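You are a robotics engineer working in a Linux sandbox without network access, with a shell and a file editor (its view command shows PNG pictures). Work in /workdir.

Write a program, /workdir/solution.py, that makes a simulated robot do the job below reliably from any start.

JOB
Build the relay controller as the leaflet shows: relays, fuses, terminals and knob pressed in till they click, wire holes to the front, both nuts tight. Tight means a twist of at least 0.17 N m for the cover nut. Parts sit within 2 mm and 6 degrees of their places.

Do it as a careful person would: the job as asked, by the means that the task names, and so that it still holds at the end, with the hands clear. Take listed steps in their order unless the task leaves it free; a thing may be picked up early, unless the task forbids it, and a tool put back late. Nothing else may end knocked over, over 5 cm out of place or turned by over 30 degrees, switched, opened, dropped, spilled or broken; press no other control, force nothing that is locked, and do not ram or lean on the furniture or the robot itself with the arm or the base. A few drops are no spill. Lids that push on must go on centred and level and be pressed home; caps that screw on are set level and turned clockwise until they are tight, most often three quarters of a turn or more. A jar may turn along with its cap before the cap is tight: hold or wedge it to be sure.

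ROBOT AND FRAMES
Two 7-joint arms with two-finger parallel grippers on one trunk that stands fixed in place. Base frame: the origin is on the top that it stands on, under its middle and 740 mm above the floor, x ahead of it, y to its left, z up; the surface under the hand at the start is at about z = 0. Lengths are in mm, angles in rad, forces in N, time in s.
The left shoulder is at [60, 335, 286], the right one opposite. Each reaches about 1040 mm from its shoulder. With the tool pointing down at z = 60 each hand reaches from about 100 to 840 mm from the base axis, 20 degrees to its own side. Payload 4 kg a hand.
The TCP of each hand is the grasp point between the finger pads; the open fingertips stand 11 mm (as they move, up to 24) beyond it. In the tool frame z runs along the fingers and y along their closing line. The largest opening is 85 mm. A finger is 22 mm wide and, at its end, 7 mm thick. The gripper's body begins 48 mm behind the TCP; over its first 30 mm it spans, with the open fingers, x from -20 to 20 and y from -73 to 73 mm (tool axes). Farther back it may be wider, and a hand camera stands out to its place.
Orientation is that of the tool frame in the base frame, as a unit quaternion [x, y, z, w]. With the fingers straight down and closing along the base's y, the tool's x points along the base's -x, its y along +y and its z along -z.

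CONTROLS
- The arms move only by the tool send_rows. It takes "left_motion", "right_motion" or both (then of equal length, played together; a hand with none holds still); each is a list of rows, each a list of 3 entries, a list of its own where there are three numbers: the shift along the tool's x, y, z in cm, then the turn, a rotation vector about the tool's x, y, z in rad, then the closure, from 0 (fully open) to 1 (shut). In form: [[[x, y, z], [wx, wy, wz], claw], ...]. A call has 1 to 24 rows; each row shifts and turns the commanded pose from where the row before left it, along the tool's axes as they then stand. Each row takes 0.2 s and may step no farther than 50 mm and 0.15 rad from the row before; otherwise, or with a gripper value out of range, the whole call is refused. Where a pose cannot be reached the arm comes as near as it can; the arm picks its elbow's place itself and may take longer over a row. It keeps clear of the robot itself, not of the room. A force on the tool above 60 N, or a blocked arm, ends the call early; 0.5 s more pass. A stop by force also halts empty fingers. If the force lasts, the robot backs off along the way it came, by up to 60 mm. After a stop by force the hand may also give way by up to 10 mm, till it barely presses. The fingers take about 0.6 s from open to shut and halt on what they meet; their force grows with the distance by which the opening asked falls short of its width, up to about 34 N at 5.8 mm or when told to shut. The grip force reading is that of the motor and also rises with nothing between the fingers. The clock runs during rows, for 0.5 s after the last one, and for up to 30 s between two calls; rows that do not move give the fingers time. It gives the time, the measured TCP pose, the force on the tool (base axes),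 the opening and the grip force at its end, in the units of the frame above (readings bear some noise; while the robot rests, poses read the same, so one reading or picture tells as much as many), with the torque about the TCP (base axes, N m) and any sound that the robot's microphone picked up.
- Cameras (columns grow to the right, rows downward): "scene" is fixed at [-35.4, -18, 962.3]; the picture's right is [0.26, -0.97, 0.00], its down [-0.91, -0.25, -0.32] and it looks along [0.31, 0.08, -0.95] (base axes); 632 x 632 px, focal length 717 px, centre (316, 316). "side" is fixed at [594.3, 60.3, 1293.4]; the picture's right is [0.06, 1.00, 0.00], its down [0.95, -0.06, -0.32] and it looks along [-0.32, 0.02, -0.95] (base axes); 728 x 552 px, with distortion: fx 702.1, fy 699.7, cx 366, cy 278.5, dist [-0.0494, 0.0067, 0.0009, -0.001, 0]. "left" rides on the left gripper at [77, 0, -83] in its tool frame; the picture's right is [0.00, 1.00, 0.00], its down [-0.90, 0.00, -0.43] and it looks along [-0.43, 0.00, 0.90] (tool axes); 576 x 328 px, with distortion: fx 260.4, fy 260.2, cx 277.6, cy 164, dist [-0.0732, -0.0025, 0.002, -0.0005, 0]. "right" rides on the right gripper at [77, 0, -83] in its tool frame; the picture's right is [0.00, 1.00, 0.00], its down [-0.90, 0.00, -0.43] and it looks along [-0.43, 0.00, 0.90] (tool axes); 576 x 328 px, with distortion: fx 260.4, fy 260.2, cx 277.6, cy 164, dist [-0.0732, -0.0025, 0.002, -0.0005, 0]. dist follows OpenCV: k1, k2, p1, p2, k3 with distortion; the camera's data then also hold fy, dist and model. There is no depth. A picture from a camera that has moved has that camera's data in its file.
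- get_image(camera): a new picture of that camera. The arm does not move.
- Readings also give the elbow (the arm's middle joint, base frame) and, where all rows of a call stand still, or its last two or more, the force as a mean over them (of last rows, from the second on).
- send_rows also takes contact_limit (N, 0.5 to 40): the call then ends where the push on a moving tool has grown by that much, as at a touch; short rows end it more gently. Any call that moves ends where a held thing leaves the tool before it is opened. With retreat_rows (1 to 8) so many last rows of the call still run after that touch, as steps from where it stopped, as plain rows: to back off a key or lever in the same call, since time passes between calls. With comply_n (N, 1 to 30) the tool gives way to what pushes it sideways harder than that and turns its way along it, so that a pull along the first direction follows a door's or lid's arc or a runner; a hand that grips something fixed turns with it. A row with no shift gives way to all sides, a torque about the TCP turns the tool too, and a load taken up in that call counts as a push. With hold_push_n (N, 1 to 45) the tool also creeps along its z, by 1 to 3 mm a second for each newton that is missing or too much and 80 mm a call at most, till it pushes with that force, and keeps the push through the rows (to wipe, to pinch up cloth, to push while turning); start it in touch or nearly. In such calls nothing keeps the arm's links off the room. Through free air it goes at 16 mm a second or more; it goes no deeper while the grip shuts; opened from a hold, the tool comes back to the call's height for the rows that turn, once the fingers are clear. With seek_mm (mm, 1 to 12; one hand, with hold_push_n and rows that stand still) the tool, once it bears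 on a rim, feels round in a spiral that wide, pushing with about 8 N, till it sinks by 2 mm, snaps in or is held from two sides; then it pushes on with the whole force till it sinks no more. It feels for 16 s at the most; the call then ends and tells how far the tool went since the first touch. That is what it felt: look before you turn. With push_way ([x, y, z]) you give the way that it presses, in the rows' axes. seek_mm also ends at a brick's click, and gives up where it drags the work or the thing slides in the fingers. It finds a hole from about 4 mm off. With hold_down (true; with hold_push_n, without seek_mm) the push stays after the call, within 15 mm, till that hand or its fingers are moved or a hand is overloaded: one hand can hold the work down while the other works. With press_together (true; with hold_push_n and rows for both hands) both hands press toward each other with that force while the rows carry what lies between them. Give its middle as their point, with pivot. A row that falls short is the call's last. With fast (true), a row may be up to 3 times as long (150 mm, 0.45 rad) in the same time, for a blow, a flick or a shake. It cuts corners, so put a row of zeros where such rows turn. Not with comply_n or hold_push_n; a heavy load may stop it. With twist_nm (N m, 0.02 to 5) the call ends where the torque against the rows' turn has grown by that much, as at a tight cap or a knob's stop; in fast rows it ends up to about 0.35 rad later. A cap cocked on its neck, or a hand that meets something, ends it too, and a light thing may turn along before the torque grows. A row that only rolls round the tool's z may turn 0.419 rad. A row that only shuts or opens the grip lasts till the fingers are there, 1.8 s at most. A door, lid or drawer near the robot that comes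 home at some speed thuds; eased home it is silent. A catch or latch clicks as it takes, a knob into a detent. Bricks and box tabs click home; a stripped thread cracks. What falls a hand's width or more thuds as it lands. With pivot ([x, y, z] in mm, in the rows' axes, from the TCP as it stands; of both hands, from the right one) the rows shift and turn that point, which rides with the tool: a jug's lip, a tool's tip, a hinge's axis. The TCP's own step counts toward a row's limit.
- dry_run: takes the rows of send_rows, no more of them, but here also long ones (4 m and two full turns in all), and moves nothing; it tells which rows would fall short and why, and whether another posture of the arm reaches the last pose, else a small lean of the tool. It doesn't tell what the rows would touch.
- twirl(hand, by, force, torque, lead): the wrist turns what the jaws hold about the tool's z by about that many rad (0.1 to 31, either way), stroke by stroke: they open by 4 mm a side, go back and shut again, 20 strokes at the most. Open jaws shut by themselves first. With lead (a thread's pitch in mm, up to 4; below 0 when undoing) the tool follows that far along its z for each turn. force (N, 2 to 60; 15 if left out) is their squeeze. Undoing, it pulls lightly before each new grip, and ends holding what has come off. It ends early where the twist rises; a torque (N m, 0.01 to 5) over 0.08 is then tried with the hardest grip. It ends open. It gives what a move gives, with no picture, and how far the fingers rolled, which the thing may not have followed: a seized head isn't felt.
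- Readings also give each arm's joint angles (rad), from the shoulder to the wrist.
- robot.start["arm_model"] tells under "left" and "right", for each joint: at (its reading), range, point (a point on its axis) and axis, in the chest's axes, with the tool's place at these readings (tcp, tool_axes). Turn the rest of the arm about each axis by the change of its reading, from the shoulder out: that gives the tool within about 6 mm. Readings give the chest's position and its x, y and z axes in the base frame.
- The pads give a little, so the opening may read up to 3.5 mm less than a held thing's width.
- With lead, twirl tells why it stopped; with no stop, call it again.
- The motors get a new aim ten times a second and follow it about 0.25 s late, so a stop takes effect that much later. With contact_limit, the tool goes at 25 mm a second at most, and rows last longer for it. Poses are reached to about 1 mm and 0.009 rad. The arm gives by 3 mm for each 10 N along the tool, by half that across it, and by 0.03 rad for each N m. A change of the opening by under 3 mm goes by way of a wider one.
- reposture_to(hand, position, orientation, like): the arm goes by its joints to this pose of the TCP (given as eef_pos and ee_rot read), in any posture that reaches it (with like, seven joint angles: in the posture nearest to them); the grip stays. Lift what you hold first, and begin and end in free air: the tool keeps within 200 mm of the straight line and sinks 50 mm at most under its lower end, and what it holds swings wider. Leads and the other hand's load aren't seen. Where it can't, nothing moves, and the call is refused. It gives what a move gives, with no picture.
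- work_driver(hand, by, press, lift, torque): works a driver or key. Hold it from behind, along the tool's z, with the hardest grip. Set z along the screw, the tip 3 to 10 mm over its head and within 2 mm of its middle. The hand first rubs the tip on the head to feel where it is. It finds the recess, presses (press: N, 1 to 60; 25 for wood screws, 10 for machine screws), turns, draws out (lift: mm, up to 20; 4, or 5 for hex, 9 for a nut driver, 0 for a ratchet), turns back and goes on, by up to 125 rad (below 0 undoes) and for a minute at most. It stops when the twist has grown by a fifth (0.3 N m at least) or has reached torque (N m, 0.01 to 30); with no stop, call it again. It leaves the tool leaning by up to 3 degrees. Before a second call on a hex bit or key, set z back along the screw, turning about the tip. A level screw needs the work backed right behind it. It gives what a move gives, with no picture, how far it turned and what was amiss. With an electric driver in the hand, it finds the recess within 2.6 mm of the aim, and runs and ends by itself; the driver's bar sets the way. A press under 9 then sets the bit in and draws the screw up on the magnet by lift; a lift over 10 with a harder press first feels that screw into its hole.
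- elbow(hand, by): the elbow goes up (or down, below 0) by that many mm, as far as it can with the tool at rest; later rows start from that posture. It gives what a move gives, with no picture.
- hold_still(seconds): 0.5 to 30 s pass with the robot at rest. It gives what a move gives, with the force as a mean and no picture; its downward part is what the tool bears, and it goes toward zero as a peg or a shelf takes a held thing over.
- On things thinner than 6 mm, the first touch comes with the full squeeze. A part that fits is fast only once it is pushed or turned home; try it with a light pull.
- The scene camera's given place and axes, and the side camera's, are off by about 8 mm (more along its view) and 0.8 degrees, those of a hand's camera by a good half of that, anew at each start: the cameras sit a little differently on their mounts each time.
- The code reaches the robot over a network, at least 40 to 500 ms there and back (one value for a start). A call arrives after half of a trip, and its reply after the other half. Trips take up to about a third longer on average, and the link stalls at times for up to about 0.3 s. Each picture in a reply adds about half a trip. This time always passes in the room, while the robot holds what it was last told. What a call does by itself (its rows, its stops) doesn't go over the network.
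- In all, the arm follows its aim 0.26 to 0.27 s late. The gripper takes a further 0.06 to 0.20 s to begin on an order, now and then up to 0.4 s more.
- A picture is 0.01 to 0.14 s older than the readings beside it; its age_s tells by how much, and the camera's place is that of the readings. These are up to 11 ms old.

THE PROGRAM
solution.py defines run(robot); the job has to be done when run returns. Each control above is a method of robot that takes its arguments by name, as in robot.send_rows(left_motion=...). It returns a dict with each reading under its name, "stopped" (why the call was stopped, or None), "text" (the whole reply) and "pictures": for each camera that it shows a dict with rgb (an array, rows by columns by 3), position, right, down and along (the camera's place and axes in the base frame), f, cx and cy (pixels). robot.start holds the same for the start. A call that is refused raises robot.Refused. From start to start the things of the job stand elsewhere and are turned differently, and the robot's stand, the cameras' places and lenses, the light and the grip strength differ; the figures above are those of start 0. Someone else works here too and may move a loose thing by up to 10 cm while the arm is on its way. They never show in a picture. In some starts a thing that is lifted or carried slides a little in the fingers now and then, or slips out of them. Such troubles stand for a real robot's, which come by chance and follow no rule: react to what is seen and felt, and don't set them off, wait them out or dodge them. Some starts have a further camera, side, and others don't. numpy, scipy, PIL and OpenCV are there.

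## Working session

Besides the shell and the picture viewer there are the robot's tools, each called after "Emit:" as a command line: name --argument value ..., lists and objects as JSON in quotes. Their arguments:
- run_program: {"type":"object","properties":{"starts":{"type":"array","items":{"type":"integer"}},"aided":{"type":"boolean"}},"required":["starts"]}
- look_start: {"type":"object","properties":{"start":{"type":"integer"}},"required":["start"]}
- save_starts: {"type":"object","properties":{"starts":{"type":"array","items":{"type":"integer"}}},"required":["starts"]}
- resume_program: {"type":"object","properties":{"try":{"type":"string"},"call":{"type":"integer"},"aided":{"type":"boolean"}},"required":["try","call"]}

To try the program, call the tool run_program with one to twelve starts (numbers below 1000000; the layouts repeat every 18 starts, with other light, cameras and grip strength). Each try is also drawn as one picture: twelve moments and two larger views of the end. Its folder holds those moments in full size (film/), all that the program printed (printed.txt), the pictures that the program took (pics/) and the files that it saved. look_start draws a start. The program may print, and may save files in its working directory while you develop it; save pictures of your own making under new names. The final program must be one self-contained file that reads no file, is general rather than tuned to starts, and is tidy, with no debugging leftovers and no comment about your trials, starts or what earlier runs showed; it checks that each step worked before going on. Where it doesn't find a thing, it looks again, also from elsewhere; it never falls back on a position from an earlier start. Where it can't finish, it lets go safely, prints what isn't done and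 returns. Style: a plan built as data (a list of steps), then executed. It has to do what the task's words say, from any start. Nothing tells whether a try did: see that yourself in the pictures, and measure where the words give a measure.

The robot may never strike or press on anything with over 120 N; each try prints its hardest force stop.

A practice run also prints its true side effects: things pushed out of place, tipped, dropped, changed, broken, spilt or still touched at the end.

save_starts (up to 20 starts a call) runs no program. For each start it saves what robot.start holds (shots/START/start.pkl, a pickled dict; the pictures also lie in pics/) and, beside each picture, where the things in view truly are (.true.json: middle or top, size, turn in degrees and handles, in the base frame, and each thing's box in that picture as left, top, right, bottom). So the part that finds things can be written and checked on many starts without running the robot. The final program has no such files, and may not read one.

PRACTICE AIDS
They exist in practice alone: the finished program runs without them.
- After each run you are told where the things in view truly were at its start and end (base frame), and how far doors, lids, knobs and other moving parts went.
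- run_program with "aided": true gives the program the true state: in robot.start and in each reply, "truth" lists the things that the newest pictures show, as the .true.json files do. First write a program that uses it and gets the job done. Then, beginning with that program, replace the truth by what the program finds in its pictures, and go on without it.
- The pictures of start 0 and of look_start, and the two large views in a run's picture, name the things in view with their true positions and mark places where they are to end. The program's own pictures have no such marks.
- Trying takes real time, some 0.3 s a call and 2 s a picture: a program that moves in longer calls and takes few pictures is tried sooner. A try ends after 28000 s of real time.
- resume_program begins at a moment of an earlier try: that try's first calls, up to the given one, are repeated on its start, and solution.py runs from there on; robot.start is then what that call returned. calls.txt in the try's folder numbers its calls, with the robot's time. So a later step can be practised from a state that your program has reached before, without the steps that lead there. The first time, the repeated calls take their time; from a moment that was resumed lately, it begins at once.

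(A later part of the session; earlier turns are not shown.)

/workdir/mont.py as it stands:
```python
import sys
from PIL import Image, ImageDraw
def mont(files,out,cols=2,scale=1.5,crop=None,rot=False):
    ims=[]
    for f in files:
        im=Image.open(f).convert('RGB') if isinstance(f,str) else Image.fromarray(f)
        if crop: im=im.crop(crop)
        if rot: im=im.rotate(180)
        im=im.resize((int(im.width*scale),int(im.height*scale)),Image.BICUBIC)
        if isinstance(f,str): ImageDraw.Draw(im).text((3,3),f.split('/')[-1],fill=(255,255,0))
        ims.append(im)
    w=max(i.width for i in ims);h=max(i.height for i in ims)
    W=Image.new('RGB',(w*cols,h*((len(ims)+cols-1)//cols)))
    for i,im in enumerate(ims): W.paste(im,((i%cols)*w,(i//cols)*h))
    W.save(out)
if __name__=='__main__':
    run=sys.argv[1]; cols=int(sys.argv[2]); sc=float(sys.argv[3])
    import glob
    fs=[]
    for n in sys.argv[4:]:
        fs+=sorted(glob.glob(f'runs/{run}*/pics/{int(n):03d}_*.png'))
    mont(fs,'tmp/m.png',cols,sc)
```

```bash
cd /workdir && cat src/e_hand.py src/f_grips.py src/g_plan.py
```

```text
# ---------------------------------------------------------------- arms

SHOULDER = np.array([60.0, 330.0, 286.0])
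UPPER_ARM, FOREARM, WRIST_TO_TCP = 420.8, 314.3, 309.5
JOINT_LOW = np.array([-3.05, -2.19, -3.05, 0.25, -3.05, -2.04, -3.05])
JOINT_HIGH = np.array([3.05, 2.19, 3.05, 2.53, 3.05, 2.04, 3.05])
MIRROR = np.diag([1.0, -1.0, 1.0, 1.0])
STILL = [0.0, 0.0, 0.0]
OPEN = 85.0
CRUISE = 100.0  # nothing loose stands higher than this


def posture(side, T, swivel=0.25):
    """Joint angles that reach T with the elbow up and a little outward; None if out of reach."""
    if side == "right":
        T = MIRROR @ T @ MIRROR
    reach = T[:3, 3] - WRIST_TO_TCP * T[:3, 2] - SHOULDER
    d = norm(reach)
    if not 120 < d < UPPER_ARM + FOREARM - 1:
        return None
    along = (UPPER_ARM ** 2 - FOREARM ** 2 + d * d) / (2 * d)
    u = reach / d
    out = turn(-swivel * u) @ unit(Z - u[2] * u)
    upper = (along * u + np.sqrt(UPPER_ARM ** 2 - along ** 2) * out) / UPPER_ARM
    fore = (reach - UPPER_ARM * upper) / FOREARM
    hinge = unit(np.cross(upper, fore))
    A = np.column_stack([np.cross(hinge, upper), hinge, upper])
    B = np.column_stack([np.cross(hinge, fore), hinge, fore]).T @ T[:3, :3]
    s = 1 if A[2, 0] < 0 else -1
    return np.array([-np.arctan2(s * A[1, 2], s * A[0, 2]), s * np.arccos(A[2, 2]),
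                     np.arctan2(s * A[2, 1], -s * A[2, 0]), np.arccos(upper @ fore),
                     np.arctan2(B[1, 2], B[0, 2]), np.arccos(np.clip(B[2, 2], -1, 1)),
                     np.arctan2(-B[2, 1], B[2, 0])])


def joint_room(angles):
    """How far (rad) the arm is from a joint limit or a stretched wrist; below 0 if it cannot get there."""
    if angles is None:
        return -1.0
    room = np.minimum(angles - JOINT_LOW, JOINT_HIGH - angles)[3:]
    return min(room[0], room[1] - 1.0, room[2], room[3] - 0.15, angles[5] - 0.3)


class Hand:
    """One arm with its gripper and camera. Its load is a Thing whose pose is in the tool frame."""

    def __init__(self, robot, side, scene):
        self.robot, self.side, self.scene = robot, side, scene
        self.outward = 1 if side == "left" else -1
        self.at_ease = frame((330, 600 * self.outward, 300), downward(np.pi / 2 * self.outward))
        self.lens, self.offsets = Lens(), []
        self.strains, self.shunned = {}, []
        self.sounds = ""
        self.reading = robot.start
        self.aim = self.pose
        self.claw = 0.0
        self.load, self.held_width, self.origin = None, 0.0, None
        self.other = None
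        self.parked = False

    def read(self, name):
        return np.array(self.reading[f"{self.side}_{name}"], float)

    @property
    def pose(self):
        return frame(self.read("eef_pos"), Rotation.from_quat(self.read("ee_rot")).as_matrix())

    @property
    def width(self):
        return float(self.read("grip_width"))

    def look(self):
        view = View(self.robot.get_image(camera=self.side)["pictures"][self.side], self.lens, self.width)
        self.offsets.append(self.pose[:3, 3] - view.tool[:3, 3])
        self.lens.offset = np.median(self.offsets, 0)
        keep(self, view)  # DBG
        return view

    def command(self, control, **arguments):
        try:
            self.reading = getattr(self.robot, control)(**arguments)
        except self.robot.Refused as refusal:
            raise Blocked(f"the {self.side} arm refuses: {refusal}") from None
        self.sounds += " ".join(line for line in self.reading["text"].splitlines() if line.startswith("heard"))
        sent(self, control, arguments)  # DBG

    def send(self, rows, **options):
        self.command("send_rows", **{f"{self.side}_motion": rows}, **options)

    def follow(self, poses, **options):
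        """Sends the tool through these poses; False if it was stopped or fell short."""
        rows = []
        for T in poses:
            step = inv(self.aim) @ T
            rows.append([(step[:3, 3] / 10).tolist(), turn_vector(step).tolist(), self.claw])
            self.aim = T
        for i in range(0, len(rows), 24):
            self.send(rows[i:i + 24], **options)
            if self.reading["stopped"] or "out of reach" in self.reading["text"]:
                self.aim = self.pose
                return False
        return True

    def move(self, T, pace=30.0, **options):
        return self.follow(between(self.aim, T, pace), **options)

    def shift(self, by, pace=30.0, **options):
        return self.move(shifted(self.aim, by), pace, **options)

    def settle(self, T, within, points=((0, 0, 0),)):
        """Corrects the aim until these points of the tool frame are measured to be where T puts them."""
        for _ in range(4):
            misses = apply(T, points) - apply(self.pose, points)
            if norm(misses * (1, 1, 0.3), axis=1).max() < within:
                break
            spin = turn_vector(T @ inv(self.pose)) * (len(points) > 1)
            about = frame(apply(self.aim, points).mean(0))
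            if not self.move(about @ frame(0.7 * misses.mean(0), turn(0.7 * spin)) @ inv(about) @ self.aim):
                break

    def lower_to(self, z, force, pace=4.0):
        """Goes straight down to a height; False if it touched something first."""
        return self.shift((z - self.pose[2, 3]) * Z, pace, contact_limit=force)

    def open_to(self, width):
        self.claw = float(np.clip(1 - width / OPEN, 0, 1))
        self.send([[STILL, STILL, self.claw]])

    def strain(self, T):
        """What it costs this arm to work at T; infinite where it cannot."""
        key = np.round(T * (20, 20, 20, 0.1)).astype(int).tobytes()
        if key not in self.strains:
            room = min(joint_room(posture(self.side, shifted(T, up * Z))) for up in (0, 70))
            across = max(0.0, -self.outward * T[1, 3])
            apart = norm((T[:3, 3] - WRIST_TO_TCP * T[:3, 2])[:2] - SHOULDER[:2] * (1, -self.outward))
            cost = 3 * max(0.0, 0.35 - room) + across / 250 + max(0.0, 200 - apart) / 40
            cost += sum(1.5 for S in self.shunned if norm((S - T)[:2, 3]) < 30 and gap(S, T)[1] < 0.3)
            self.strains[key] = cost if room > 0.04 and apart > 135 else np.inf
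        return self.strains[key]

    def shun(self, T):
        """Notes that working at T has failed."""
        self.shunned.append(T)
        self.strains.clear()

    def body(self):
        """Surface points of the gripper and its load, in the tool frame."""
        load = [apply(self.load.pose, shape_skin(self.load.shape, 5))] if self.load else []
        return np.vstack([*gripper_skin(round(self.width)), *gripper_skin(round(OPEN * (1 - self.claw)))[:1], *load])

    def route(self, T):
        """Poses that lead up, across and down to T within the arm's range; None if none are found."""
        heights, body, start = widened(self.scene.heights(), 8), self.body(), self.aim
        spin = yaw_of(T[:3, :3] @ start[:3, :3].T)
        far = norm((T - start)[:2, 3]) > 90
        best, best_cost = None, np.inf
        for detour in (None, (330, 100 * self.outward), (380, 0), (420, 250 * self.outward)):
            for extra in (0, -np.sign(spin) * 2 * np.pi):
                line = [start] + between(start, T, 40, extra)
                if detour:
                    middle = line[len(line) // 2]
                    middle = frame((*detour, middle[2, 3]), middle[:3, :3])
                    line = [start] + between(start, middle, 40) + between(middle, T, 40)
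                height = max(P[2, 3] + max(18 - clearance(heights, P, body), far * (CRUISE - apply(P, body)[:, 2].min()))
                             for P in line)
                line = [shifted(P, max(0, height - P[2, 3]) * Z) for P in line]
                angles = [posture(self.side, P) for P in line]
                least = min(map(joint_room, angles[1:]))
                if least < min(0.0, joint_room(angles[0])) or any(q is None for q in angles):
                    continue
                if abs(np.diff([self.read("joint angles")] + angles, axis=0))[:, 6].max() > 2.5:
                    continue
                cost = len(line) + height / 20 + 100 * max(0, 0.1 - least)
                if cost < best_cost:
                    best, best_cost = between(start, line[0], 25) + line[1:] + between(line[-1], T, 25), cost
            if best and best_cost < 40:
                break
        return best

    def go(self, T):
        self.other.park()
        self.travel(T)

    def travel(self, T):
        """Takes the tool to T over all that stands in the way."""
        self.parked = False
        self.aim = self.pose
        route = self.route(T)
        arrived = route and self.follow(route)
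        self.check_load()
        if arrived:
            return
        try:
            if route and self.reading["stopped"]:
                raise Blocked(f"the {self.side} arm was stopped on its way")
            self.change_posture(T)
        except Blocked:
            self.shun(T)
            raise
        self.check_load()

    def change_posture(self, T):
        """Gets to T by way of a fresh posture, taken up high above the table."""
        self.move(frame((*self.aim[:2, 3], max(self.aim[2, 3], 320)), self.aim[:3, :3]))
        above = frame((*T[:2, 3], max(T[2, 3], 320)), T[:3, :3])
        like = posture(self.side, above, 0.0)
        self.command("reposture_to", hand=self.side, position=above[:3, 3].tolist(),
                     orientation=Rotation.from_matrix(T[:3, :3]).as_quat().tolist(),
                     **({} if like is None else {"like": like.tolist()}))
        self.aim = self.pose
        if not self.move(T):
            raise Blocked(f"the {self.side} arm does not get there")

    def check_load(self):
        """Notices when the load has left the fingers."""
        if self.load and self.width < self.held_width - 3:
            kind, self.load = self.load.kind, None
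            raise Trouble(f"the {kind} has slipped out of the fingers")

    def push(self, force, rows=5, **options):
        """Presses straight down with a force."""
        way = (-Z @ self.aim[:3, :3]).tolist()
        self.send([[STILL, STILL, self.claw]] * rows, hold_push_n=force, push_way=way, **options)
        self.aim = self.pose

    def let_go(self, opening):
        self.aim, self.load = self.pose, None
        self.open_to(opening)
        self.shift(45 * Z, 12)

    def park(self):
        if not self.parked:
            self.travel(self.at_ease)
            self.parked = True


# ---------------------------------------------------------------- how to hold a part

Grip = namedtuple("Grip", "pose width cost")  # pose: of the tool, in the part's frame
Carry = namedtuple("Carry", "cost hand grip taking leaving")  # with the stances at both ends
Stance = namedtuple("Stance", "cost pose opening lift")  # pose: of the part; lift: how far above it the hand must stop

# The blocks by which a part may be held: the block's frame, its size and the closing directions (degrees).
HOLDS = {kind: [(frame((0, 0, size[2] / 2)), size, (0,) if kind in ROUND else (0, 90, 180, 270) if kind in WIRE_HOLES else (0, 90))]
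         for kind, size in SIZES.items()}
HOLDS["cover"] = [(frame((0, 0, 43)), (45, 60, 30), (90, 270))]
HOLDS["board"] = [(frame((x, y, SOCKET_TOP / 2)), (SIZES[kind][0] + 4.7, SIZES[kind][1] + 4.7, SOCKET_TOP), (0, 90, 180, 270))
                  for kind, places in SOCKETS.items() for x, y in places]
for kind in ROUND:  # one that lies on its side may also be held by its two ends
    HOLDS[kind].append((frame((0, 0, SIZES[kind][2] / 2), turn(np.pi / 2 * Y)), SIZES[kind][::-1], (90, 270)))

ASIDES = (0, -4, 4, -7, 7, -10, 10, -13, 13, -16, 16)  # of the block's middle from that of the pads


@lru_cache(None)
def grips_of(kind):
    """The grips on a part, the surest first; those that its symmetry repeats are left out."""
    leans = (0, 10, 20, 32, 45, 58) + (75, 90, 110, 135, 180) * (kind in SMALL and kind not in ("spacer", "nut"))
    grips = []
    for block, (dx, dy, dz), yaws in HOLDS[kind]:
        for yaw in yaws:
            width, breadth = (dx, dy) if yaw % 180 else (dy, dx)
            on_line = kind in ROUND and not yaw
            face = np.array([(x, 0, z) for x in ([0] if on_line else np.arange(0.5 - breadth / 2, breadth / 2))
                             for z in np.arange(0.25 - dz / 2, dz / 2, 0.5)])
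            for lean in rad(np.unique(leans + tuple(-lean for lean in leans))) if block[2, 2] > 0.5 else (0,):
                R = downward(0, lean)
                x, _, z = (face @ R).T
                for aside in ASIDES[:1 if kind == "nut" and on_line else 11 if abs(lean) > 0.5 and kind in SMALL else 5]:
                    for depth in np.arange(-8, max(z) + 1, 1.0 if kind in ROUND else 2.0):
                        touch = ((abs(x - aside) <= 11) & (z <= depth)).sum() / 2
                        touch = touch if on_line else np.sqrt(touch)
                        cost = 0.25 * max(0, {"cover": 20, "nut": 7}.get(kind, 13) - touch)
                        cost += 0.04 * abs(aside) + 0.02 * max(depth, 0) + 1.5 * min(abs(lean), 1) + 0.025 * norm(block[:2, 3])
                        tool = level((0, 0, 0), rad(yaw)) @ frame(R=R) @ frame((aside, 0, depth - fingertip(width)))
                        if touch >= 6:
                            grips.append(Grip(block @ tool, width, cost))
    return sorted(grips, key=lambda grip: grip.cost)


def likenesses(kind, T):
    """The poses that look the same as T."""
    spins = np.arange(0, 360, 15 if kind in ROUND else 360 if kind in (*WIRE_HOLES, "board", "cover") else 180)
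    poses = [T @ level((0, 0, 0), spin) for spin in rad(spins)]
    flip = frame((0, 0, SIZES[kind][2]), turn(np.pi * X))
    return poses + [pose @ flip for pose in poses if kind in ("spacer", "nut")]


class Site:
    """A place where a part is taken or left, in any of some poses. Gaps are those between pad and part,
    the better first. With leeway the part may be let go that far above its place. Upright: with a plumb tool."""

    def __init__(self, scene, kind, poses, gaps, without=None, leeway=0.0, upright=False):
        self.poses, self.gaps, self.leeway = np.array(poses), gaps, leeway
        self.steepness = 0.995 if upright else 0.45
        around = scene.heights([thing for thing in scene.things if thing is not without])
        with_part = around if kind in SMALL else raised(around, apply(poses[0], shape_skin(SHAPES[kind], 0.9)))
        self.tight, self.fair, self.wide = widened(with_part, 1), widened(around, 3), widened(with_part, 7)
        self.known = {}

    def room(self, T, opening):
        """Clearance below the gripper, with the least margin to the sides and with a fair one."""
        key = np.round(T * (50, 50, 50, 4)).astype(int).tobytes(), opening
            fingers, body = gripper_skin(round(opening))
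            rest = clearance(self.wide, T, body) - 5
            self.known[key] = [min(clearance(heights, T, fingers), rest) for heights in (self.tight, self.fair)]

    def stance(self, hand, grip, like, limit=np.inf):
        """The best way for this hand to be here with this grip, turned about like a given tool pose;
        None if none costs less than the limit."""
        tools = self.poses @ grip.pose
        tips = np.array([(x, y * (grip.width / 2 + 8), fingertip(grip.width), 1) for x in (-11, 11) for y in (-1, 1)])
        tips = (tools @ tips.T).transpose(0, 2, 1)
        free = (tips[..., 2] + self.leeway > self.tight[cells(tips)]).all(1) & (tools[:, 2, 2] < -self.steepness)
        turned = np.arccos(np.clip(((tools[:, :3, :3] * like[:3, :3]).sum((1, 2)) - 1) / 2, -1, 1))
        costs = 0.6 * np.arccos(np.clip(-tools[:, 2, 2], -1, 1)) + 0.15 * turned
        best = None
        for cost, i in sorted((costs[i] + hand.strain(tools[i]), i) for i in np.flatnonzero(free & (costs < limit))):
            for k, side in enumerate(self.gaps):
                if cost + 0.3 * k < limit:
                    least, fair = self.room(tools[i], grip.width + 2 * side)
                    lift = max(0.0, 1.5 - least) if self.leeway else 0.0
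                    total = cost + 0.3 * k + 0.3 * np.clip(3.5 - fair - lift, 0, 4) + 0.2 * lift
                    if least + self.leeway > 0.8 and total < limit:
                        best, limit = Stance(total, self.poses[i], grip.width + 2 * side, lift), total
        return best


def source_site(scene, thing):
    return Site(scene, thing.kind, likenesses(thing.kind, thing.pose), (5, 3), thing)


def choose_carry(hands, kind, source, target):
    """The hand and grip that best take a part from source to target; None if there are none."""
    best, limit = None, np.inf
    for grip in grips_of(kind):
        if best and grip.cost > min(limit, best.grip.cost + 0.8):
            break
        for hand in hands:
            taking = source.stance(hand, grip, hand.at_ease, limit - grip.cost)
            leaving = taking and target.stance(hand, grip, taking.pose @ grip.pose, limit - grip.cost - taking.cost)
            if leaving:
                best = Carry(grip.cost + taking.cost + leaving.cost, hand, grip, taking, leaving)
                limit = best.cost - 0.02
    return best


def choose_stopover(hands, scene, thing, target):
    """The best carry to a free spot from which a small part can go on to the target with a new grip."""
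    kind, options = thing.kind, []
    for spot in scene.free_spots(thing):
        poses = resting_poses(kind, spot, True) + resting_poses(kind, spot, False) * (kind in ROUND)
        for up in np.unique(np.round([T[2, :3] for T in poses]), axis=0):
            same_rest = [T for T in poses if T[2, :3] @ up > 0.9]
            there = Site(scene, kind, [S for T in same_rest for S in likenesses(kind, T) if abs(S[2, :3]).max() > 0.999],
                         (5, 3), thing)
            onward = choose_carry(hands, kind, there, target)
            if onward:
                there = Site(scene, kind, likenesses(kind, onward.taking.pose), (5, 3), thing)
                carry = choose_carry(hands, kind, source_site(scene, thing), there)
                options += [carry._replace(cost=carry.cost + onward.cost)] if carry else []
        if options:
            break
    return min(options, key=lambda carry: carry.cost, default=None)


# ---------------------------------------------------------------- the plan

# place: where the part's origin ends in the plate's frame; entry: the height at which it first meets its guide.
Step = namedtuple("Step", "action kind place entry")

BOARD_TOP = 13.6
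PLUGGED = BOARD_TOP + 5.8

PLAN = [
    *(Step("slip on", "spacer", (x, y, 0.0), PIN_TOP) for x, y in PINS),
    Step("lower over studs", "board", (0, 0, BOARD_TOP), STUD_TOP + 1.6),
    *(Step("click in", kind, (x, y, PLUGGED), BOARD_TOP + SOCKET_TOP + 4) for kind, places in SOCKETS.items() for x, y in places),
    Step("lower over studs", "cover", (0, 0, 0.0), STUD_TOP - 10),
    *(Step("screw on", "nut", (x, y, 58.0), STUD_TOP) for x, y in STUDS),
    Step("click in", "knob", (*SHAFT, 60.0), BOARD_TOP + SHAFT_TOP),
]
```

```bash
cd /workdir && cat src/h_job.py src/i_run.py src/x_debug.py main_dev.py res.sh
```

```text
# ---------------------------------------------------------------- looking

IN_HAND = np.array([0.01, 0.2, 0.01, 5, 0.1, 5])
OVERVIEW = ((470, 320), (470, 90), (300, 10), (390, 200))
CLOSER_LOOKS = ((250, 130), (430, 420), (320, 470), (560, 250), (400, -40))


def aimed_at(point, R, distance):
    """The tool pose with this orientation whose camera has the point in its middle, so far away."""
    return frame(point - R @ (distance * MOUNT[:3, 2] + MOUNT[:3, 3]), R)


class Lookout:
    """Keeps the scene up to date with the hand cameras."""

    def __init__(self, hands, scene):
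        self.hands, self.scene = hands, scene

    def look_from(self, hand, T):
        hand.go(T)
        return hand.look()

    def looks(self, hand, poses):
        """Pictures from as many of these poses as the arm gets to."""
        heights, views = widened(self.scene.heights(), 8), []
        for T in poses:
            T = shifted(T, max(0, 15 - clearance(heights, T, hand.body())) * Z)
            if hand.strain(T) < np.inf:
                with suppress(Blocked):
                    views.append(self.look_from(hand, T))
        return views

    def overview(self, hand, spots=OVERVIEW, height=290):
        """Pictures of this hand's half of the table."""
        R = downward(np.pi / 2 * hand.outward, rad(12))
        return self.looks(hand, [frame((x, y * hand.outward, height), R) for x, y in spots])

    def round_the_plate(self, hand, distance):
        return self.looks(hand, [aimed_at(self.scene.plate[:3, 3], downward(rad(yaw) * hand.outward, rad(lean)), distance)
                                 for yaw, lean in ((40, 14), (120, -12), (210, -10), (150, 12), (70, -12), (0, 12))])

    def calibrate(self, hand):
        """Learns how the camera sits on the hand from pictures of the bare plate taken from all round."""
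        shape, hand.lens.mount = SHAPES["plate"], MOUNT
        seen = [(view, see_plate(view, shape)) for view in self.round_the_plate(hand, 215)]
        seen = [(view, plate.pose) for view, plate in seen if plate and gap(plate.pose, self.scene.plate)[0] < 35]
        if len(seen) < 4:
            raise Trouble("the plate is not seen from enough sides")
        views, poses = zip(*seen)
        plate = calibrate(hand.lens, views, shape, poses, PLATE_TOP)
        log("calibrated", hand.side, len(views), ps(plate), support(views, shape, plate), (inv(MOUNT) @ hand.lens.mount)[:3, 3], np.degrees(turn_vector(inv(MOUNT) @ hand.lens.mount)), hand.lens.offset)  # DBG
        if support(views, shape, plate) < 0.7:
            hand.lens.mount = MOUNT
            raise Trouble("the pictures of the plate do not agree")
        self.scene.plate, hand.lens.doubt = plate, 4
        return list(views)

    def find_controller(self, views):
        scene = self.scene
        plate = best_of(see_plate(view, scene.build) for view in views)
        if not plate:
            raise Trouble("the plate is not in sight")
        scene.plate = shifted(plate.pose, (PLATE_TOP - plate.pose[2, 3]) * Z)

    def survey(self, wanted, thorough=False):
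        """Finds the controller and the wanted parts afresh; the first time also the ground."""
        scene, views = self.scene, []
        for hand in self.hands:
            views += self.overview(hand) + (self.overview(hand, CLOSER_LOOKS, 220) if thorough else [])
        self.find_controller(views)
        if not scene.mapped:
            for hand in self.hands:
                hand.lens.balance_on([view for view in views if view.lens is hand.lens], scene.plate)
            scene.map_ground(views)
            close = [view for hand in self.hands[::-1] for view in self.calibrate(hand)]
        else:
            close = self.round_the_plate(self.hands[-1], 200) if thorough else []
            self.measure_controller(close or views)
        before, scene.things = scene.things, []
        for kind in [kind for kind in ("board", "cover") if kind in wanted]:
            scene.things += filter(None, [scene.sight_large(views, kind, [t.pose for t in before if t.kind == kind])])
        if not scene.mapped:
            scene.map_ground(views)
            scene.mapped = True
        for thing in scene.sight(views + close, [kind for kind in SMALL if kind in wanted]):
            if thing.score > 0.6 or len(scene.all_of(thing.kind)) < wanted.count(thing.kind):
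                scene.things.append(thing)
        for thing in scene.things: log("seen", thing.kind, "%.2f" % thing.score, thing.middle, ps(thing.pose))  # DBG

    def side_view(self, hand, thing, R):
        """A picture of a thing from beside the pose in which it will be taken."""
        distance = 175 if thing.kind in SMALL else 250
        options = [aimed_at(thing.middle, turn(rad(yaw) * Z) @ turn(rad(roll) * R[:, 0]) @ R, distance)
                   for yaw, roll in ((60, 0), (-60, 0), (0, 22), (0, -22), (110, 0), (-110, 0))]
        heights, body = widened(self.scene.heights(), 8), hand.body()
        options = [shifted(T, max(0, 15 - clearance(heights, T, body)) * Z) for T in options]
        front = thing.pose[:3, 0] * (thing.kind in WIRE_HOLES)
        return self.look_from(hand, min(options, key=lambda T: hand.strain(T) + T[2, 3] / 100 - 3 * T[:3, 2] @ front))

    def find_again(self, thing, views):
        """Brings a thing's entry up to date with new pictures."""
        scene = self.scene
        scene.things.remove(thing)
        if thing.kind in SMALL:
            seen = scene.sight(views, [thing.kind], thing.middle, 130, 0.75)
            seen = [new for new in seen if not any(overlap(new, other) for other in scene.things)]
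            new = max(seen, key=lambda new: new.score - norm(new.middle - thing.middle) / 400, default=None)
        else:
            new = scene.sight_large(views, thing.kind, [thing.pose])
        if not new:
            raise Trouble(f"the {thing.kind} is no longer where it was")
        log("found", new.kind, "%.2f" % new.score, ps(new.pose), "moved", new.middle - thing.middle)  # DBG
        scene.things.append(new)
        return new

    def measure_controller(self, views, shown=None):
        """Updates the plate's pose; gives that of the frame in which the shown parts fit best."""
        scene = self.scene
        guesses = [scene.plate @ level((0, 0, 0), yaw) for yaw in (-0.03, 0, 0.03)]
        T = fit(views, scene.build, match(views, scene.build, None, guesses, 7)[0][1], LYING)
        log("controller", ps(T), "%.2f" % support(views, scene.build, T))  # DBG
        if support(views, scene.build, T) < 0.45:
            raise Trouble("the controller is not where it was")
        scene.plate = T
        return fit(views, assembly(scene.fitted, shown), T, LYING, (2, 2, 2))

    def measure_load(self, hand, view):
        """Updates how the load sits in the fingers."""
        load, tool = hand.load, view.tool_pose
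        views = [view.with_fingers() if load.kind in SMALL else view]
        expected = tool @ load.pose
        pivot = tool @ frame((0, 0, fingertip(hand.width) - 5))
        guesses = [pivot @ frame(R=turn(rad(pitch) * Y)) @ inv(pivot) @ expected for pitch in (0, -5, 5, -10, 10, -18, 18)]
        slack = IN_HAND if load.kind in SMALL else FREE
        colour = COLOUR_OF[load.kind]
        poses = [expected] + [T for _, T in match(views, load.shape, colour, guesses, 6, tool[:3, [0, 2]].T)[:3]]
        poses = [fit(views, load.shape, T, slack, (3, 3, 2, 2), tool[:3, :3]) for T in poses]
        scores = [score_of(views, load.shape, colour, T) for T in poses]
        best = int(np.argmax(scores + 0.04 * (np.arange(4) == 0)))
        seen = inv(tool) @ poses[best]
        middle = (0, 0, SIZES[load.kind][2] / 2)
        slide, sight = apply(seen, middle) - apply(load.pose, middle), unit(apply(load.pose, middle) - MOUNT[:3, 3])
        log("load", load.kind, np.array(scores), "slide", slide, "across %.2f along %.2f" % (norm(np.cross(slide, sight)), slide @ sight), "turn", np.degrees(turn_vector(seen @ inv(load.pose))))  # DBG
        if load.kind not in SMALL:
            load.pose = seen if scores[best] > 0.4 else load.pose
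        elif scores[best] > 0.45 and (norm(np.cross(slide, sight)) > 1.2 or gap(seen, load.pose)[1] > rad(5)):
            load.pose = shifted(seen, -min(4.0, max(0.0, slide @ sight)) * sight)

    def confirm(self, hand, step):
        """Checks in a picture that the part of this step is in its place."""
        view = hand.look()
        shape, T = SHAPES[step.kind], self.scene.plate @ frame(step.place)
        S = fit([view], shape, T, LYING * (1, 1, step.kind not in ROUND, 1, 1, 1))  # DBG
        log("confirm", step.kind, "%.2f" % score_of([view], shape, COLOUR_OF[step.kind], S), (S - T)[:3, 3], "%.1f" % np.degrees(gap(S, T)[1]))  # DBG


# ---------------------------------------------------------------- the job

ATTEMPTS = 6
NUT_TORQUE, NUT_PITCH = 0.25, 1.0


class Job:
    def __init__(self, robot):
        self.scene = Scene()
        self.hands = left, right = [Hand(robot, side, self.scene) for side in ("left", "right")]
        left.other, right.other = right, left
        self.lookout = Lookout(self.hands, self.scene)
        self.clear_views = []  # of the controller, taken before a large part hides it

    # Taking a part

    def target_site(self, step):
        poses = likenesses(step.kind, self.scene.plate @ frame(step.place))
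        return Site(self.scene, step.kind, poses, (3, 2), leeway=9.5 * (step.kind == "spacer"), upright=step.kind == "nut")

    def plan_carry(self, thing, target, hands):
        """The carry that takes a thing to its target or towards it, and whether it gets there."""
        carry = choose_carry(hands, thing.kind, source_site(self.scene, thing), target)
        if carry or thing.kind not in SMALL:
            return carry, True
        return choose_stopover(self.hands, self.scene, thing, target), False

    def fetch(self, step):
        """Picks up a part for this step in a grip that suits its place; gives the hand that holds it."""
        if not self.scene.all_of(step.kind):
            raise Trouble(f"no {step.kind} is in sight")
        thing = max(self.scene.all_of(step.kind), key=lambda thing: thing.score + 0.1 * thing.pose[2, 2])
        for _ in range(3):
            carry, direct = self.pick_up(thing, self.target_site(step))
            if direct:
                return carry.hand
            thing = self.put_down(carry.hand, carry.leaving)
        raise Trouble(f"the {step.kind} cannot be brought into a good grip")

    def pick_up(self, thing, target):
        """Looks at a thing from close by until it is sure how to take it, and takes it."""
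        scene, lookout = self.scene, self.lookout
        carry, direct = self.plan_carry(thing, target, self.hands)
        views = []
        for _ in range(4):
            hand = carry.hand if carry else self.hands[int(thing.middle[1] < 0)]
            T = carry.taking.pose @ carry.grip.pose if carry else frame(thing.middle, hand.at_ease[:3, :3])
            log("carry", direct, hand.side, carry and "%.2f %s w%.0f c%.2f" % (carry.cost, pt(carry.grip.pose), *carry.grip[1:]), "at", pt(T), "to", carry and pt(carry.leaving.pose @ carry.grip.pose))  # DBG
            hover = shifted(T, (max(solid[:, 2].max() for solid in thing.solids()) + 50 - T[2, 3]) * Z)
            if views and not carry:
                raise Trouble(f"no grip on the {thing.kind} is free")
            if views and gap(hover, hand.pose)[0] < 20 and gap(hover, hand.pose)[1] < 0.4:
                self.take(hand, thing, carry.grip, carry.taking)
                return carry, direct
            hand.claw = 0.0
            if carry and thing.kind not in SMALL:
                R = (carry.leaving.pose @ carry.grip.pose)[:3, :3]
                self.clear_views = [lookout.look_from(hand, aimed_at(scene.plate[:3, 3] + 25 * Z, R, 200))]
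            views = [lookout.side_view(hand, thing, T[:3, :3]), lookout.look_from(hand, hover)]
            before, thing = thing, lookout.find_again(thing, views)
            kept = carry and direct and norm(thing.middle - before.middle) < 5 and source_site(scene, thing).stance(hand, carry.grip, T)
            if kept and kept.cost < carry.taking.cost + 0.6 and gap(kept.pose @ carry.grip.pose, T)[1] < 0.2:
                carry = carry._replace(taking=kept)
            else:
                carry, direct = self.plan_carry(thing, target, self.hands)
        raise Trouble(f"the {thing.kind} does not stay put")

    def take(self, hand, thing, grip, stance):
        T = stance.pose @ grip.pose
        above = shifted(T, (min(14.0, SIZES[thing.kind][2]) + 4) * Z)
        hand.claw, hand.aim = 1 - stance.opening / OPEN, hand.pose
        hand.move(frame((*T[:2, 3], hand.aim[2, 3]), T[:3, :3]))
        free = hand.move(above, 12, contact_limit=8)
        if free:
            hand.settle(above, 0.9)
            free = hand.lower_to(T[2, 3], 6) or hand.pose[2, 3] < T[2, 3] + 1.5
        if free:
            hand.settle(T, 0.9)
            hand.open_to(0)
        if not free or abs(hand.width - grip.width) > 2.5:
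            hand.let_go(max(stance.opening, hand.width + 6))
            hand.shun(T)
            raise Trouble(f"the fingers missed the {thing.kind}")
        planned = inv(grip.pose)
        hand.load = Thing(thing.kind, shifted(planned, (inv(hand.pose) @ stance.pose - planned)[:3, 3] * (1, 0, 1)))
        hand.held_width, hand.origin = hand.width, stance
        self.scene.things.remove(thing)
        hand.shift(25 * Z, 8)
        hand.check_load()

    def put_down(self, hand, stance):
        """Sets the load down at a stance; gives it as a loose thing."""
        load = hand.load
        T = stance.pose @ inv(load.pose)
        self.lookout.measure_load(hand, self.lookout.look_from(hand, shifted(T, 50 * Z)))
        T = shifted(T, (stance.pose - T @ load.pose)[:3, 3])
        hand.move(shifted(T, 12 * Z), 10, contact_limit=4)
        hand.settle(shifted(T, 12 * Z), 0.6)
        hand.lower_to(T[2, 3] - 4, 3, 2)
        hand.let_go(stance.opening)
        self.scene.things.append(Thing(load.kind, stance.pose))
        return self.scene.things[-1]

    # Fitting it

    def approach(self, hand, step):
        """Brings the load to just above its guide, led by a picture of both; gives the tool's final pose and stance."""
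        scene, load = self.scene, hand.load
        stance = self.target_site(step).stance(hand, Grip(inv(load.pose), hand.held_width, 0), hand.pose)
        if not stance:
            raise Trouble(f"the {step.kind} cannot be fitted the way it is held")
        goal = inv(scene.plate) @ stance.pose
        high, rise = max(step.entry + 20, STUD_TOP + 12) - step.place[2], step.entry + 3 - step.place[2]
        view = self.lookout.look_from(hand, shifted(stance.pose @ inv(load.pose), high * Z))
        self.lookout.measure_load(hand, view)
        views = [view.without(solids_of(load.shape, view.tool_pose @ load.pose), 3)] + self.clear_views * (step.kind not in SMALL)
        base = self.lookout.measure_controller(views, ("board",) if step.action == "click in" else ("plate",))
        log("base", ps(base))  # DBG
        T = base @ goal @ inv(load.pose)
        hand.move(shifted(T, high * Z))
        if not hand.move(shifted(T, rise * Z), 10, contact_limit=5):
            hand.move(shifted(T, high * Z))
            raise Trouble(f"the {step.kind} has met something on its way down")
        hand.settle(shifted(T, rise * Z), 0.5, apply(load.pose, [(0, 0, 0)] if step.kind in SMALL else [(*stud, 0) for stud in STUDS]))
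        hand.check_load()
        return T, stance

    def above(self, hand, T):
        """How far the tool is above a pose."""
        log("  short of the seat by", (hand.pose - T)[:3, 3], "turned", np.degrees(turn_vector(hand.pose @ inv(T))))  # DBG
        hand.check_load()
        return (hand.pose - T)[2, 3]

    def slip_on(self, hand, T, stance):
        for _ in range(2):
            hand.lower_to(T[2, 3] + stance.lift + 0.5, 4)
            if self.above(hand, T) < max(stance.lift + 2, 12):
                return True
            hand.push(8, seek_mm=4)
        return False

    def lower_over_studs(self, hand, T, stance):
        for _ in range(4):
            hand.lower_to(T[2, 3] - 2, 5)
            if self.above(hand, T) < 1.5:
                return True
            hand.push(9, seek_mm=3)
        return False

    def click_in(self, hand, T, stance):
        hand.sounds = ""
        hand.lower_to(T[2, 3] - 3, 4, 3)
        for force, seek in ((18, {"seek_mm": 3}), (28, {})):
            if self.above(hand, T) < 9 and "snap" not in hand.sounds:
                hand.push(force, **seek)
        return self.above(hand, T) < 3 and "snap" in hand.sounds

    def screw_on(self, hand, T, stance):
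        hand.lower_to(T[2, 3] - 3, 3, 3)
        self.above(hand, T)
        hand.push(5, seek_mm=2)
        self.above(hand, T)
        for _ in range(8):
            hand.command("twirl", hand=hand.side, by=12, force=20, torque=NUT_TORQUE, lead=NUT_PITCH)
            self.above(hand, T)
            hand.look()
            if "twist" in hand.reading["text"]:
                break
        return True

    def carry_out(self, step):
        hand = self.fetch(step)
        fit_it = getattr(self, step.action.replace(" ", "_"))
        for _ in range(3):
            T, stance = self.approach(hand, step)
            if fit_it(hand, T, stance):
                hand.let_go(stance.opening)
                self.lookout.confirm(hand, step)
                self.scene.fitted += ((step.kind, step.place),)
                return
            hand.aim = hand.pose
            hand.shift((step.entry + 10 - step.place[2] - self.above(hand, T)) * Z, 5)
        hand.shun(T)
        raise Trouble(f"the {step.kind} does not go into its place")

    def free_hands(self):
        """Puts back what a hand still holds."""
        for hand in self.hands:
            if hand.load:
                with suppress(Trouble):
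                    self.put_down(hand, hand.origin)
            if hand.load:
                hand.aim = hand.pose
                hand.lower_to(0, 3, 10)
                hand.let_go(hand.held_width + 8)

    def complete(self, step, wanted):
        """Tries a step until it is done, looking at the table afresh after each trouble."""
        for attempt in range(ATTEMPTS):
            try:
                if attempt or not self.scene.mapped:
                    self.lookout.survey(wanted, attempt > 1)
                self.carry_out(step)
                return True
            except Trouble as trouble:
                print(f"{step.action} {step.kind}: {trouble}")
                log("TROUBLE", step.kind, trouble)  # DBG
                self.free_hands()
        return False

    def withdraw(self):
        for hand in sorted(self.hands, key=lambda hand: hand.pose[2, 3]):
            with suppress(Trouble):
                hand.park()


def run(robot):
    job = Job(robot)
    left = list(PLAN)
    while left and job.complete(left[0], [step.kind for step in left]):
        left.pop(0)
    job.withdraw()
    if left:
        print("Not done:", ", ".join(f"{step.action} {step.kind}" for step in left))
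    else:
        print("The relay controller is built.")


import pickle, time
np.set_printoptions(precision=2, suppress=True, linewidth=200)
LOGF, PICS, NCALL, T0 = [], [], [0], time.time()
def log(*a):
    if not LOGF: LOGF.append(open('log.txt', 'w'))
    print(*a, file=LOGF[0], flush=True)
def ps(T): return '(%.2f %.2f %.2f | yaw %.1f tilt %.1f)' % (*T[:3, 3], np.degrees(yaw_of(T)), np.degrees(tilt_of(T)))
def pt(T): return '(%.1f %.1f %.1f | yaw %.1f tilt %.1f)' % (*T[:3, 3], np.degrees(yaw_of(T[:3, :3] @ downward(0).T)), 180 - np.degrees(tilt_of(T)))
def extra(r):
    return ' / '.join(x for x in r['text'].split('\n') if x and not x.startswith(('t:', 'left_', 'right_', 'chest', 'left joints', 'right joints')))
def sent(h, control, a):
    NCALL[0] += 1
    e = extra(h.reading).replace('; the commanded pose is now the measured one', '').replace("; the commanded pose now lies on the row's line, as far along as the tool got", '').replace('the force on the tool changed by as much as was asked', 'TOUCH')
    o = ' '.join('%s=%s' % kv for kv in a.items() if kv[0] in ('contact_limit', 'hold_push_n', 'seek_mm', 'by', 'twist_nm')).replace('contact_limit', 'cl').replace('hold_push_n', 'push')
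    log('   #%d %s t%.0f %s %s' % (NCALL[0], h.side[0], h.reading['t'], 'n%d' % len(a[h.side + '_motion']) if control == 'send_rows' else control, pt(h.pose)), 'F', h.read('contact_force'), *(['M', h.read('moment')] if control == 'twirl' or 'twist_nm' in a else []), 'w%.1f' % h.width, o, e[:400])
def keep(h, view):
    NCALL[0] += 1
    view.n = len(PICS)
    PICS.append(dict(side=h.side, rgb=cv2.imencode('.png', view.rgb.astype(np.uint8))[1], fitted=h.scene.fitted, tool=view.tool, focal=view.focal, centre=view.centre, warp=view.warp, opening=view.opening,
                     mount=h.lens.mount, offset=h.lens.offset, balance=h.lens.balance, load=h.load and (h.load.kind, h.load.pose), q=h.read('joint angles'),
                     things=[(t.kind, t.pose) for t in h.scene.things], plate=h.scene.plate))
    log('   #%d %s PIC %d' % (NCALL[0], h.side[0], view.n))
def dump(job):
    for p in PICS:
        if p['rgb'].ndim == 3: p['rgb'] = cv2.imencode('.png', p['rgb'])[1]
    pickle.dump(dict(pics=PICS, lenses={h.side: vars(h.lens) for h in job.hands}, ground=job.scene.ground.astype(np.float16)), open('pics.pkl', 'wb'))
import zlib, base64, traceback
def save_state(job, i):
    S = job.scene
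    d = dict(i=i, ground=S.ground.astype(np.float16), things=[(t.kind, t.pose, t.score) for t in S.things], plate=S.plate, fitted=S.fitted,
             hands=[dict(lens=vars(h.lens), offsets=h.offsets, claw=h.claw, parked=h.parked, aim=h.aim) for h in job.hands])
    open('state_%02d.b64' % i, 'wb').write(base64.b64encode(zlib.compress(pickle.dumps(d))))
    log('STATE', i, 'call', NCALL[0], 'real %.0f' % (time.time() - T0))
def load_state(job, text):
    d = pickle.loads(zlib.decompress(base64.b64decode(text))); S = job.scene
    S.ground, S.things, S.plate = d['ground'].astype(np.float32), [Thing(*t) for t in d['things']], d['plate']
    S.mapped = True; S.fitted = tuple((s.kind, s.place) for s in PLAN[:d['i']])
    for h, e in zip(job.hands, d['hands']):
        vars(h.lens).update(e.pop('lens')); vars(h).update(e)
    return d['i']

STATE = None
STOP = 99

def run(robot):
    job = Job(robot)
    try:
        first = load_state(job, STATE) if STATE else 0
        for i, step in list(enumerate(PLAN))[first:STOP]:
            if i: save_state(job, i)
            log('=====', i, step.kind, step.place)
            if not job.complete(step, [s.kind for s in PLAN[i:]]):
                log('GIVEN UP', i); print('Not done from', i); break
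        else: log('ALL DONE')
        job.withdraw()
    except Exception:
        log(traceback.format_exc())
    dump(job)
#!/bin/bash
# res.sh RUN STEP [STOP]  -> builds a resuming solution.py, prints the call number
cd /workdir; d=$(ls -d runs/$1* | head -1)
python3 - <<PY
s=open('/workdir/main_dev.py').read().replace('STATE = None','STATE = %r'%open('$d/state_%02d.b64'%$2).read()).replace('STOP = 99','STOP = ${3:-99}')
open('/tmp/main_r.py','w').write(s)
PY
./build.sh /tmp/main_r.py; grep "^STATE $2 " $d/log.txt
```

```bash
cd /workdir && cat lib.py survey_off.py ed.py truth_tab.py; ls runs shots | head -100
```

```text
import os,glob,pickle,sys
os.environ['OMP_NUM_THREADS']='1';os.environ['OPENBLAS_NUM_THREADS']='1'
for f in sorted(glob.glob('/workdir/src/[a-t]_*.py')): exec(compile(open(f).read(),f,'exec'))
from mont import mont
from truth_tab import truth
cv2.setNumThreads(1)
np.set_printoptions(precision=2,suppress=True,linewidth=200)
def draw(v,items,scale=3,around=None,half=50):
    im=cv2.resize(v.rgb.astype(np.uint8),None,fx=scale,fy=scale,interpolation=cv2.INTER_CUBIC)
    for sh,T in items:
        if isinstance(sh,str): sh=SHAPES[sh]
        for p in v.edges_of(sh,T)[1]: cv2.circle(im,tuple(np.round(((p+.5)*scale-.5)*16).astype(int).tolist()),12,(255,255,0),-1,cv2.LINE_AA,4)
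    if around is not None:
        u,w=(v.project(np.array(around,float))*scale).astype(int);h=half*scale
        im=np.pad(im,((h,h),(h,h),(0,0)));u=np.clip(u,0,576*scale);w=np.clip(w,0,328*scale);im=im[w:w+2*h,u:u+2*h]
    return np.ascontiguousarray(im)
def oldviews(run):
    L=pickle.load(open(f'/workdir/runs/{run}/log.pkl','rb'));lens={'left':Lens(),'right':Lens()};V=[]
    for e in L:
        if e[0]=='truth': continue
        tag,sd,r,last=e
        v=View(r['pictures'][sd],lens[sd],last[sd+'_grip_width']);v.side=sd;v.tag=tag;v.last=last;V.append(v)
    return V,lens
def ps(T): return '(%.2f %.2f %.2f | yaw %.1f tilt %.1f)'%(*T[:3,3],np.degrees(yaw_of(T)),np.degrees(tilt_of(T)))
def load(run):
    d=pickle.load(open(sorted(glob.glob(f'/workdir/runs/{run}*/pics.pkl'))[0],'rb'));lens={}
    for sd,L in d['lenses'].items(): lens[sd]=Lens();vars(lens[sd]).update(L)
    class Lazy(dict):
        def __missing__(s,i):
            p=d['pics'][i];C=p['tool']@MOUNT
            v=View(dict(rgb=cv2.imdecode(p['rgb'],1),position=C[:3,3],right=C[:3,0],down=C[:3,1],along=C[:3,2],f=p['focal'][0],fy=p['focal'][1],cx=p['centre'][0],cy=p['centre'][1],dist=p['warp']),lens[p['side']],p['opening'])
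            v.side=p['side'];v.p=p;v.n=i;s[i]=v;return v
    V=Lazy();V.n=len(d['pics']);V.ground=d['ground'].astype(np.float32)
    return V
import zlib,base64,time
def pt(T): return '(%.1f %.1f %.1f | yaw %.1f tilt %.1f)' % (*T[:3, 3], np.degrees(yaw_of(T[:3, :3] @ downward(0).T)), 180 - np.degrees(tilt_of(T)))
class FakeRobot: start=pickle.load(open('/workdir/shots/0/start.pkl','rb'))
def log(*a): print(*a)
def state(run,i=0,step=None):
    job=Job(FakeRobot);d=pickle.loads(zlib.decompress(base64.b64decode(open(sorted(glob.glob(f'/workdir/runs/{run}*/state_{i:02d}.b64'))[0]).read())));S=job.scene
    S.ground,S.things,S.plate=d['ground'].astype(np.float32),[Thing(*t) for t in d['things']],d['plate']
    S.mapped=True;S.fitted=tuple((s.kind,s.place) for s in PLAN[:i if step is None else step])
    return job
# offline replay of the first survey
from lib import *
import lib
from multiprocessing import Pool
NAMES={'controller board':'board','controller cover':'cover','cover nut':'nut','plug-in relay':'relay'}
def f(run):
    V=load(run);job=Job(FakeRobot);out=[];lib.log=lambda *a:out.append(' '.join(map(str,a))) if a[0]=='calibrated' else None
    for h,i in zip(job.hands,(0,4)): h.lens=V[i].lens;h.lens.mount=MOUNT;h.lens.balance=np.ones(3,np.float32);h.lens.doubt=14
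    q=[[V[i] for i in r] for r in (range(4),range(4,8),range(8,14),range(14,20))]
    job.lookout.looks=lambda h,p:q.pop(0);t=time.time()
    try: job.lookout.survey([s.kind for s in PLAN])
    except Trouble as e: return run+str(e)
    T=[(NAMES.get(t['name'],t['name']),t) for t in truth(int(run.split('start')[1])%18)];o=run+' %.0fs mat %d'%(time.time()-t,(job.scene.ground==8).sum())
    for th in job.scene.things:
        c=[t for n,t in T if n==th.kind and norm((np.array(t['centre'])-th.middle)[:2])<(12 if th.kind=='board' else 3)]
        if c:
            T=[e for e in T if e[1] is not c[0]];tl=np.degrees(tilt_of(th.pose))
            bad=abs(min(tl,180-tl)-min(c[0]['tilt'],180-c[0]['tilt']))>4 or (th.kind in WIRE_HOLES and tl<5 and abs(np.degrees(yaw_of(th.pose)))>15) or tl>100
            if bad or th.score<0.55: o+='\n   %s %s %.2f %s'%('WRONG' if bad else 'weak',th.kind,th.score,ps(th.pose))
        else: o+='\n   extra %s %.2f %s'%(th.kind,th.score,ps(th.pose))
    for n,t in T: o+='\n   MISSED %s %s'%(n,t['centre'])
    return o
if __name__=='__main__':
    for o in Pool(2).imap(f,sys.argv[1:]): print(o,flush=True)
def sub(f,a,b,n=1):
    f='/workdir/src/'+f if '/' not in f else f
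    s=open(f).read();assert a in s,(f,a);open(f,'w').write(s.replace(a,b) if n==0 else s.replace(a,b,n))
def cut(f,a,b,new):
    f='/workdir/src/'+f if '/' not in f else f
    s=open(f).read();i=s.index(a);j=s.index(b,i) if b else len(s);open(f,'w').write(s[:i]+new+s[j:])
import json,glob,sys,pickle
def truth(i):
    out={}
    for f in sorted(glob.glob(f'shots/{i}/pics/*.true.json')):
        for t in json.load(open(f))['things']:
            out[(t['name'],tuple(t['centre']))]=t
    return list(out.values())
if __name__=='__main__':
  for i in map(int,sys.argv[1:]):
    T=truth(i)
    print('---',i)
    by={}
    for t in T: by.setdefault(t['name'],[]).append(t)
    for n in sorted(by):
        print('  ',n,' | '.join('%d,%d,%d y%d t%d'%(*t['centre'],t['yaw'],t['tilt']) for t in by[n]))
runs:
002_start4
003_start0
004_start15
005_start4
005_start5
006_start18
006_start19
006_start20
006_start21
006_start22
006_start23
006_start24
006_start25
006_start26
007_start0
008_start7
009_start7
010_start0
011_start0
012_start36
012_start40
013_start37
014_start38
014_start39
014_start41
014_start42
014_start43
014_start44
014_start45
014_start46
015_start37

shots:
0
1
10
11
12
13
14
15
16
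17
2
3
4
5
6
7
8
9
```

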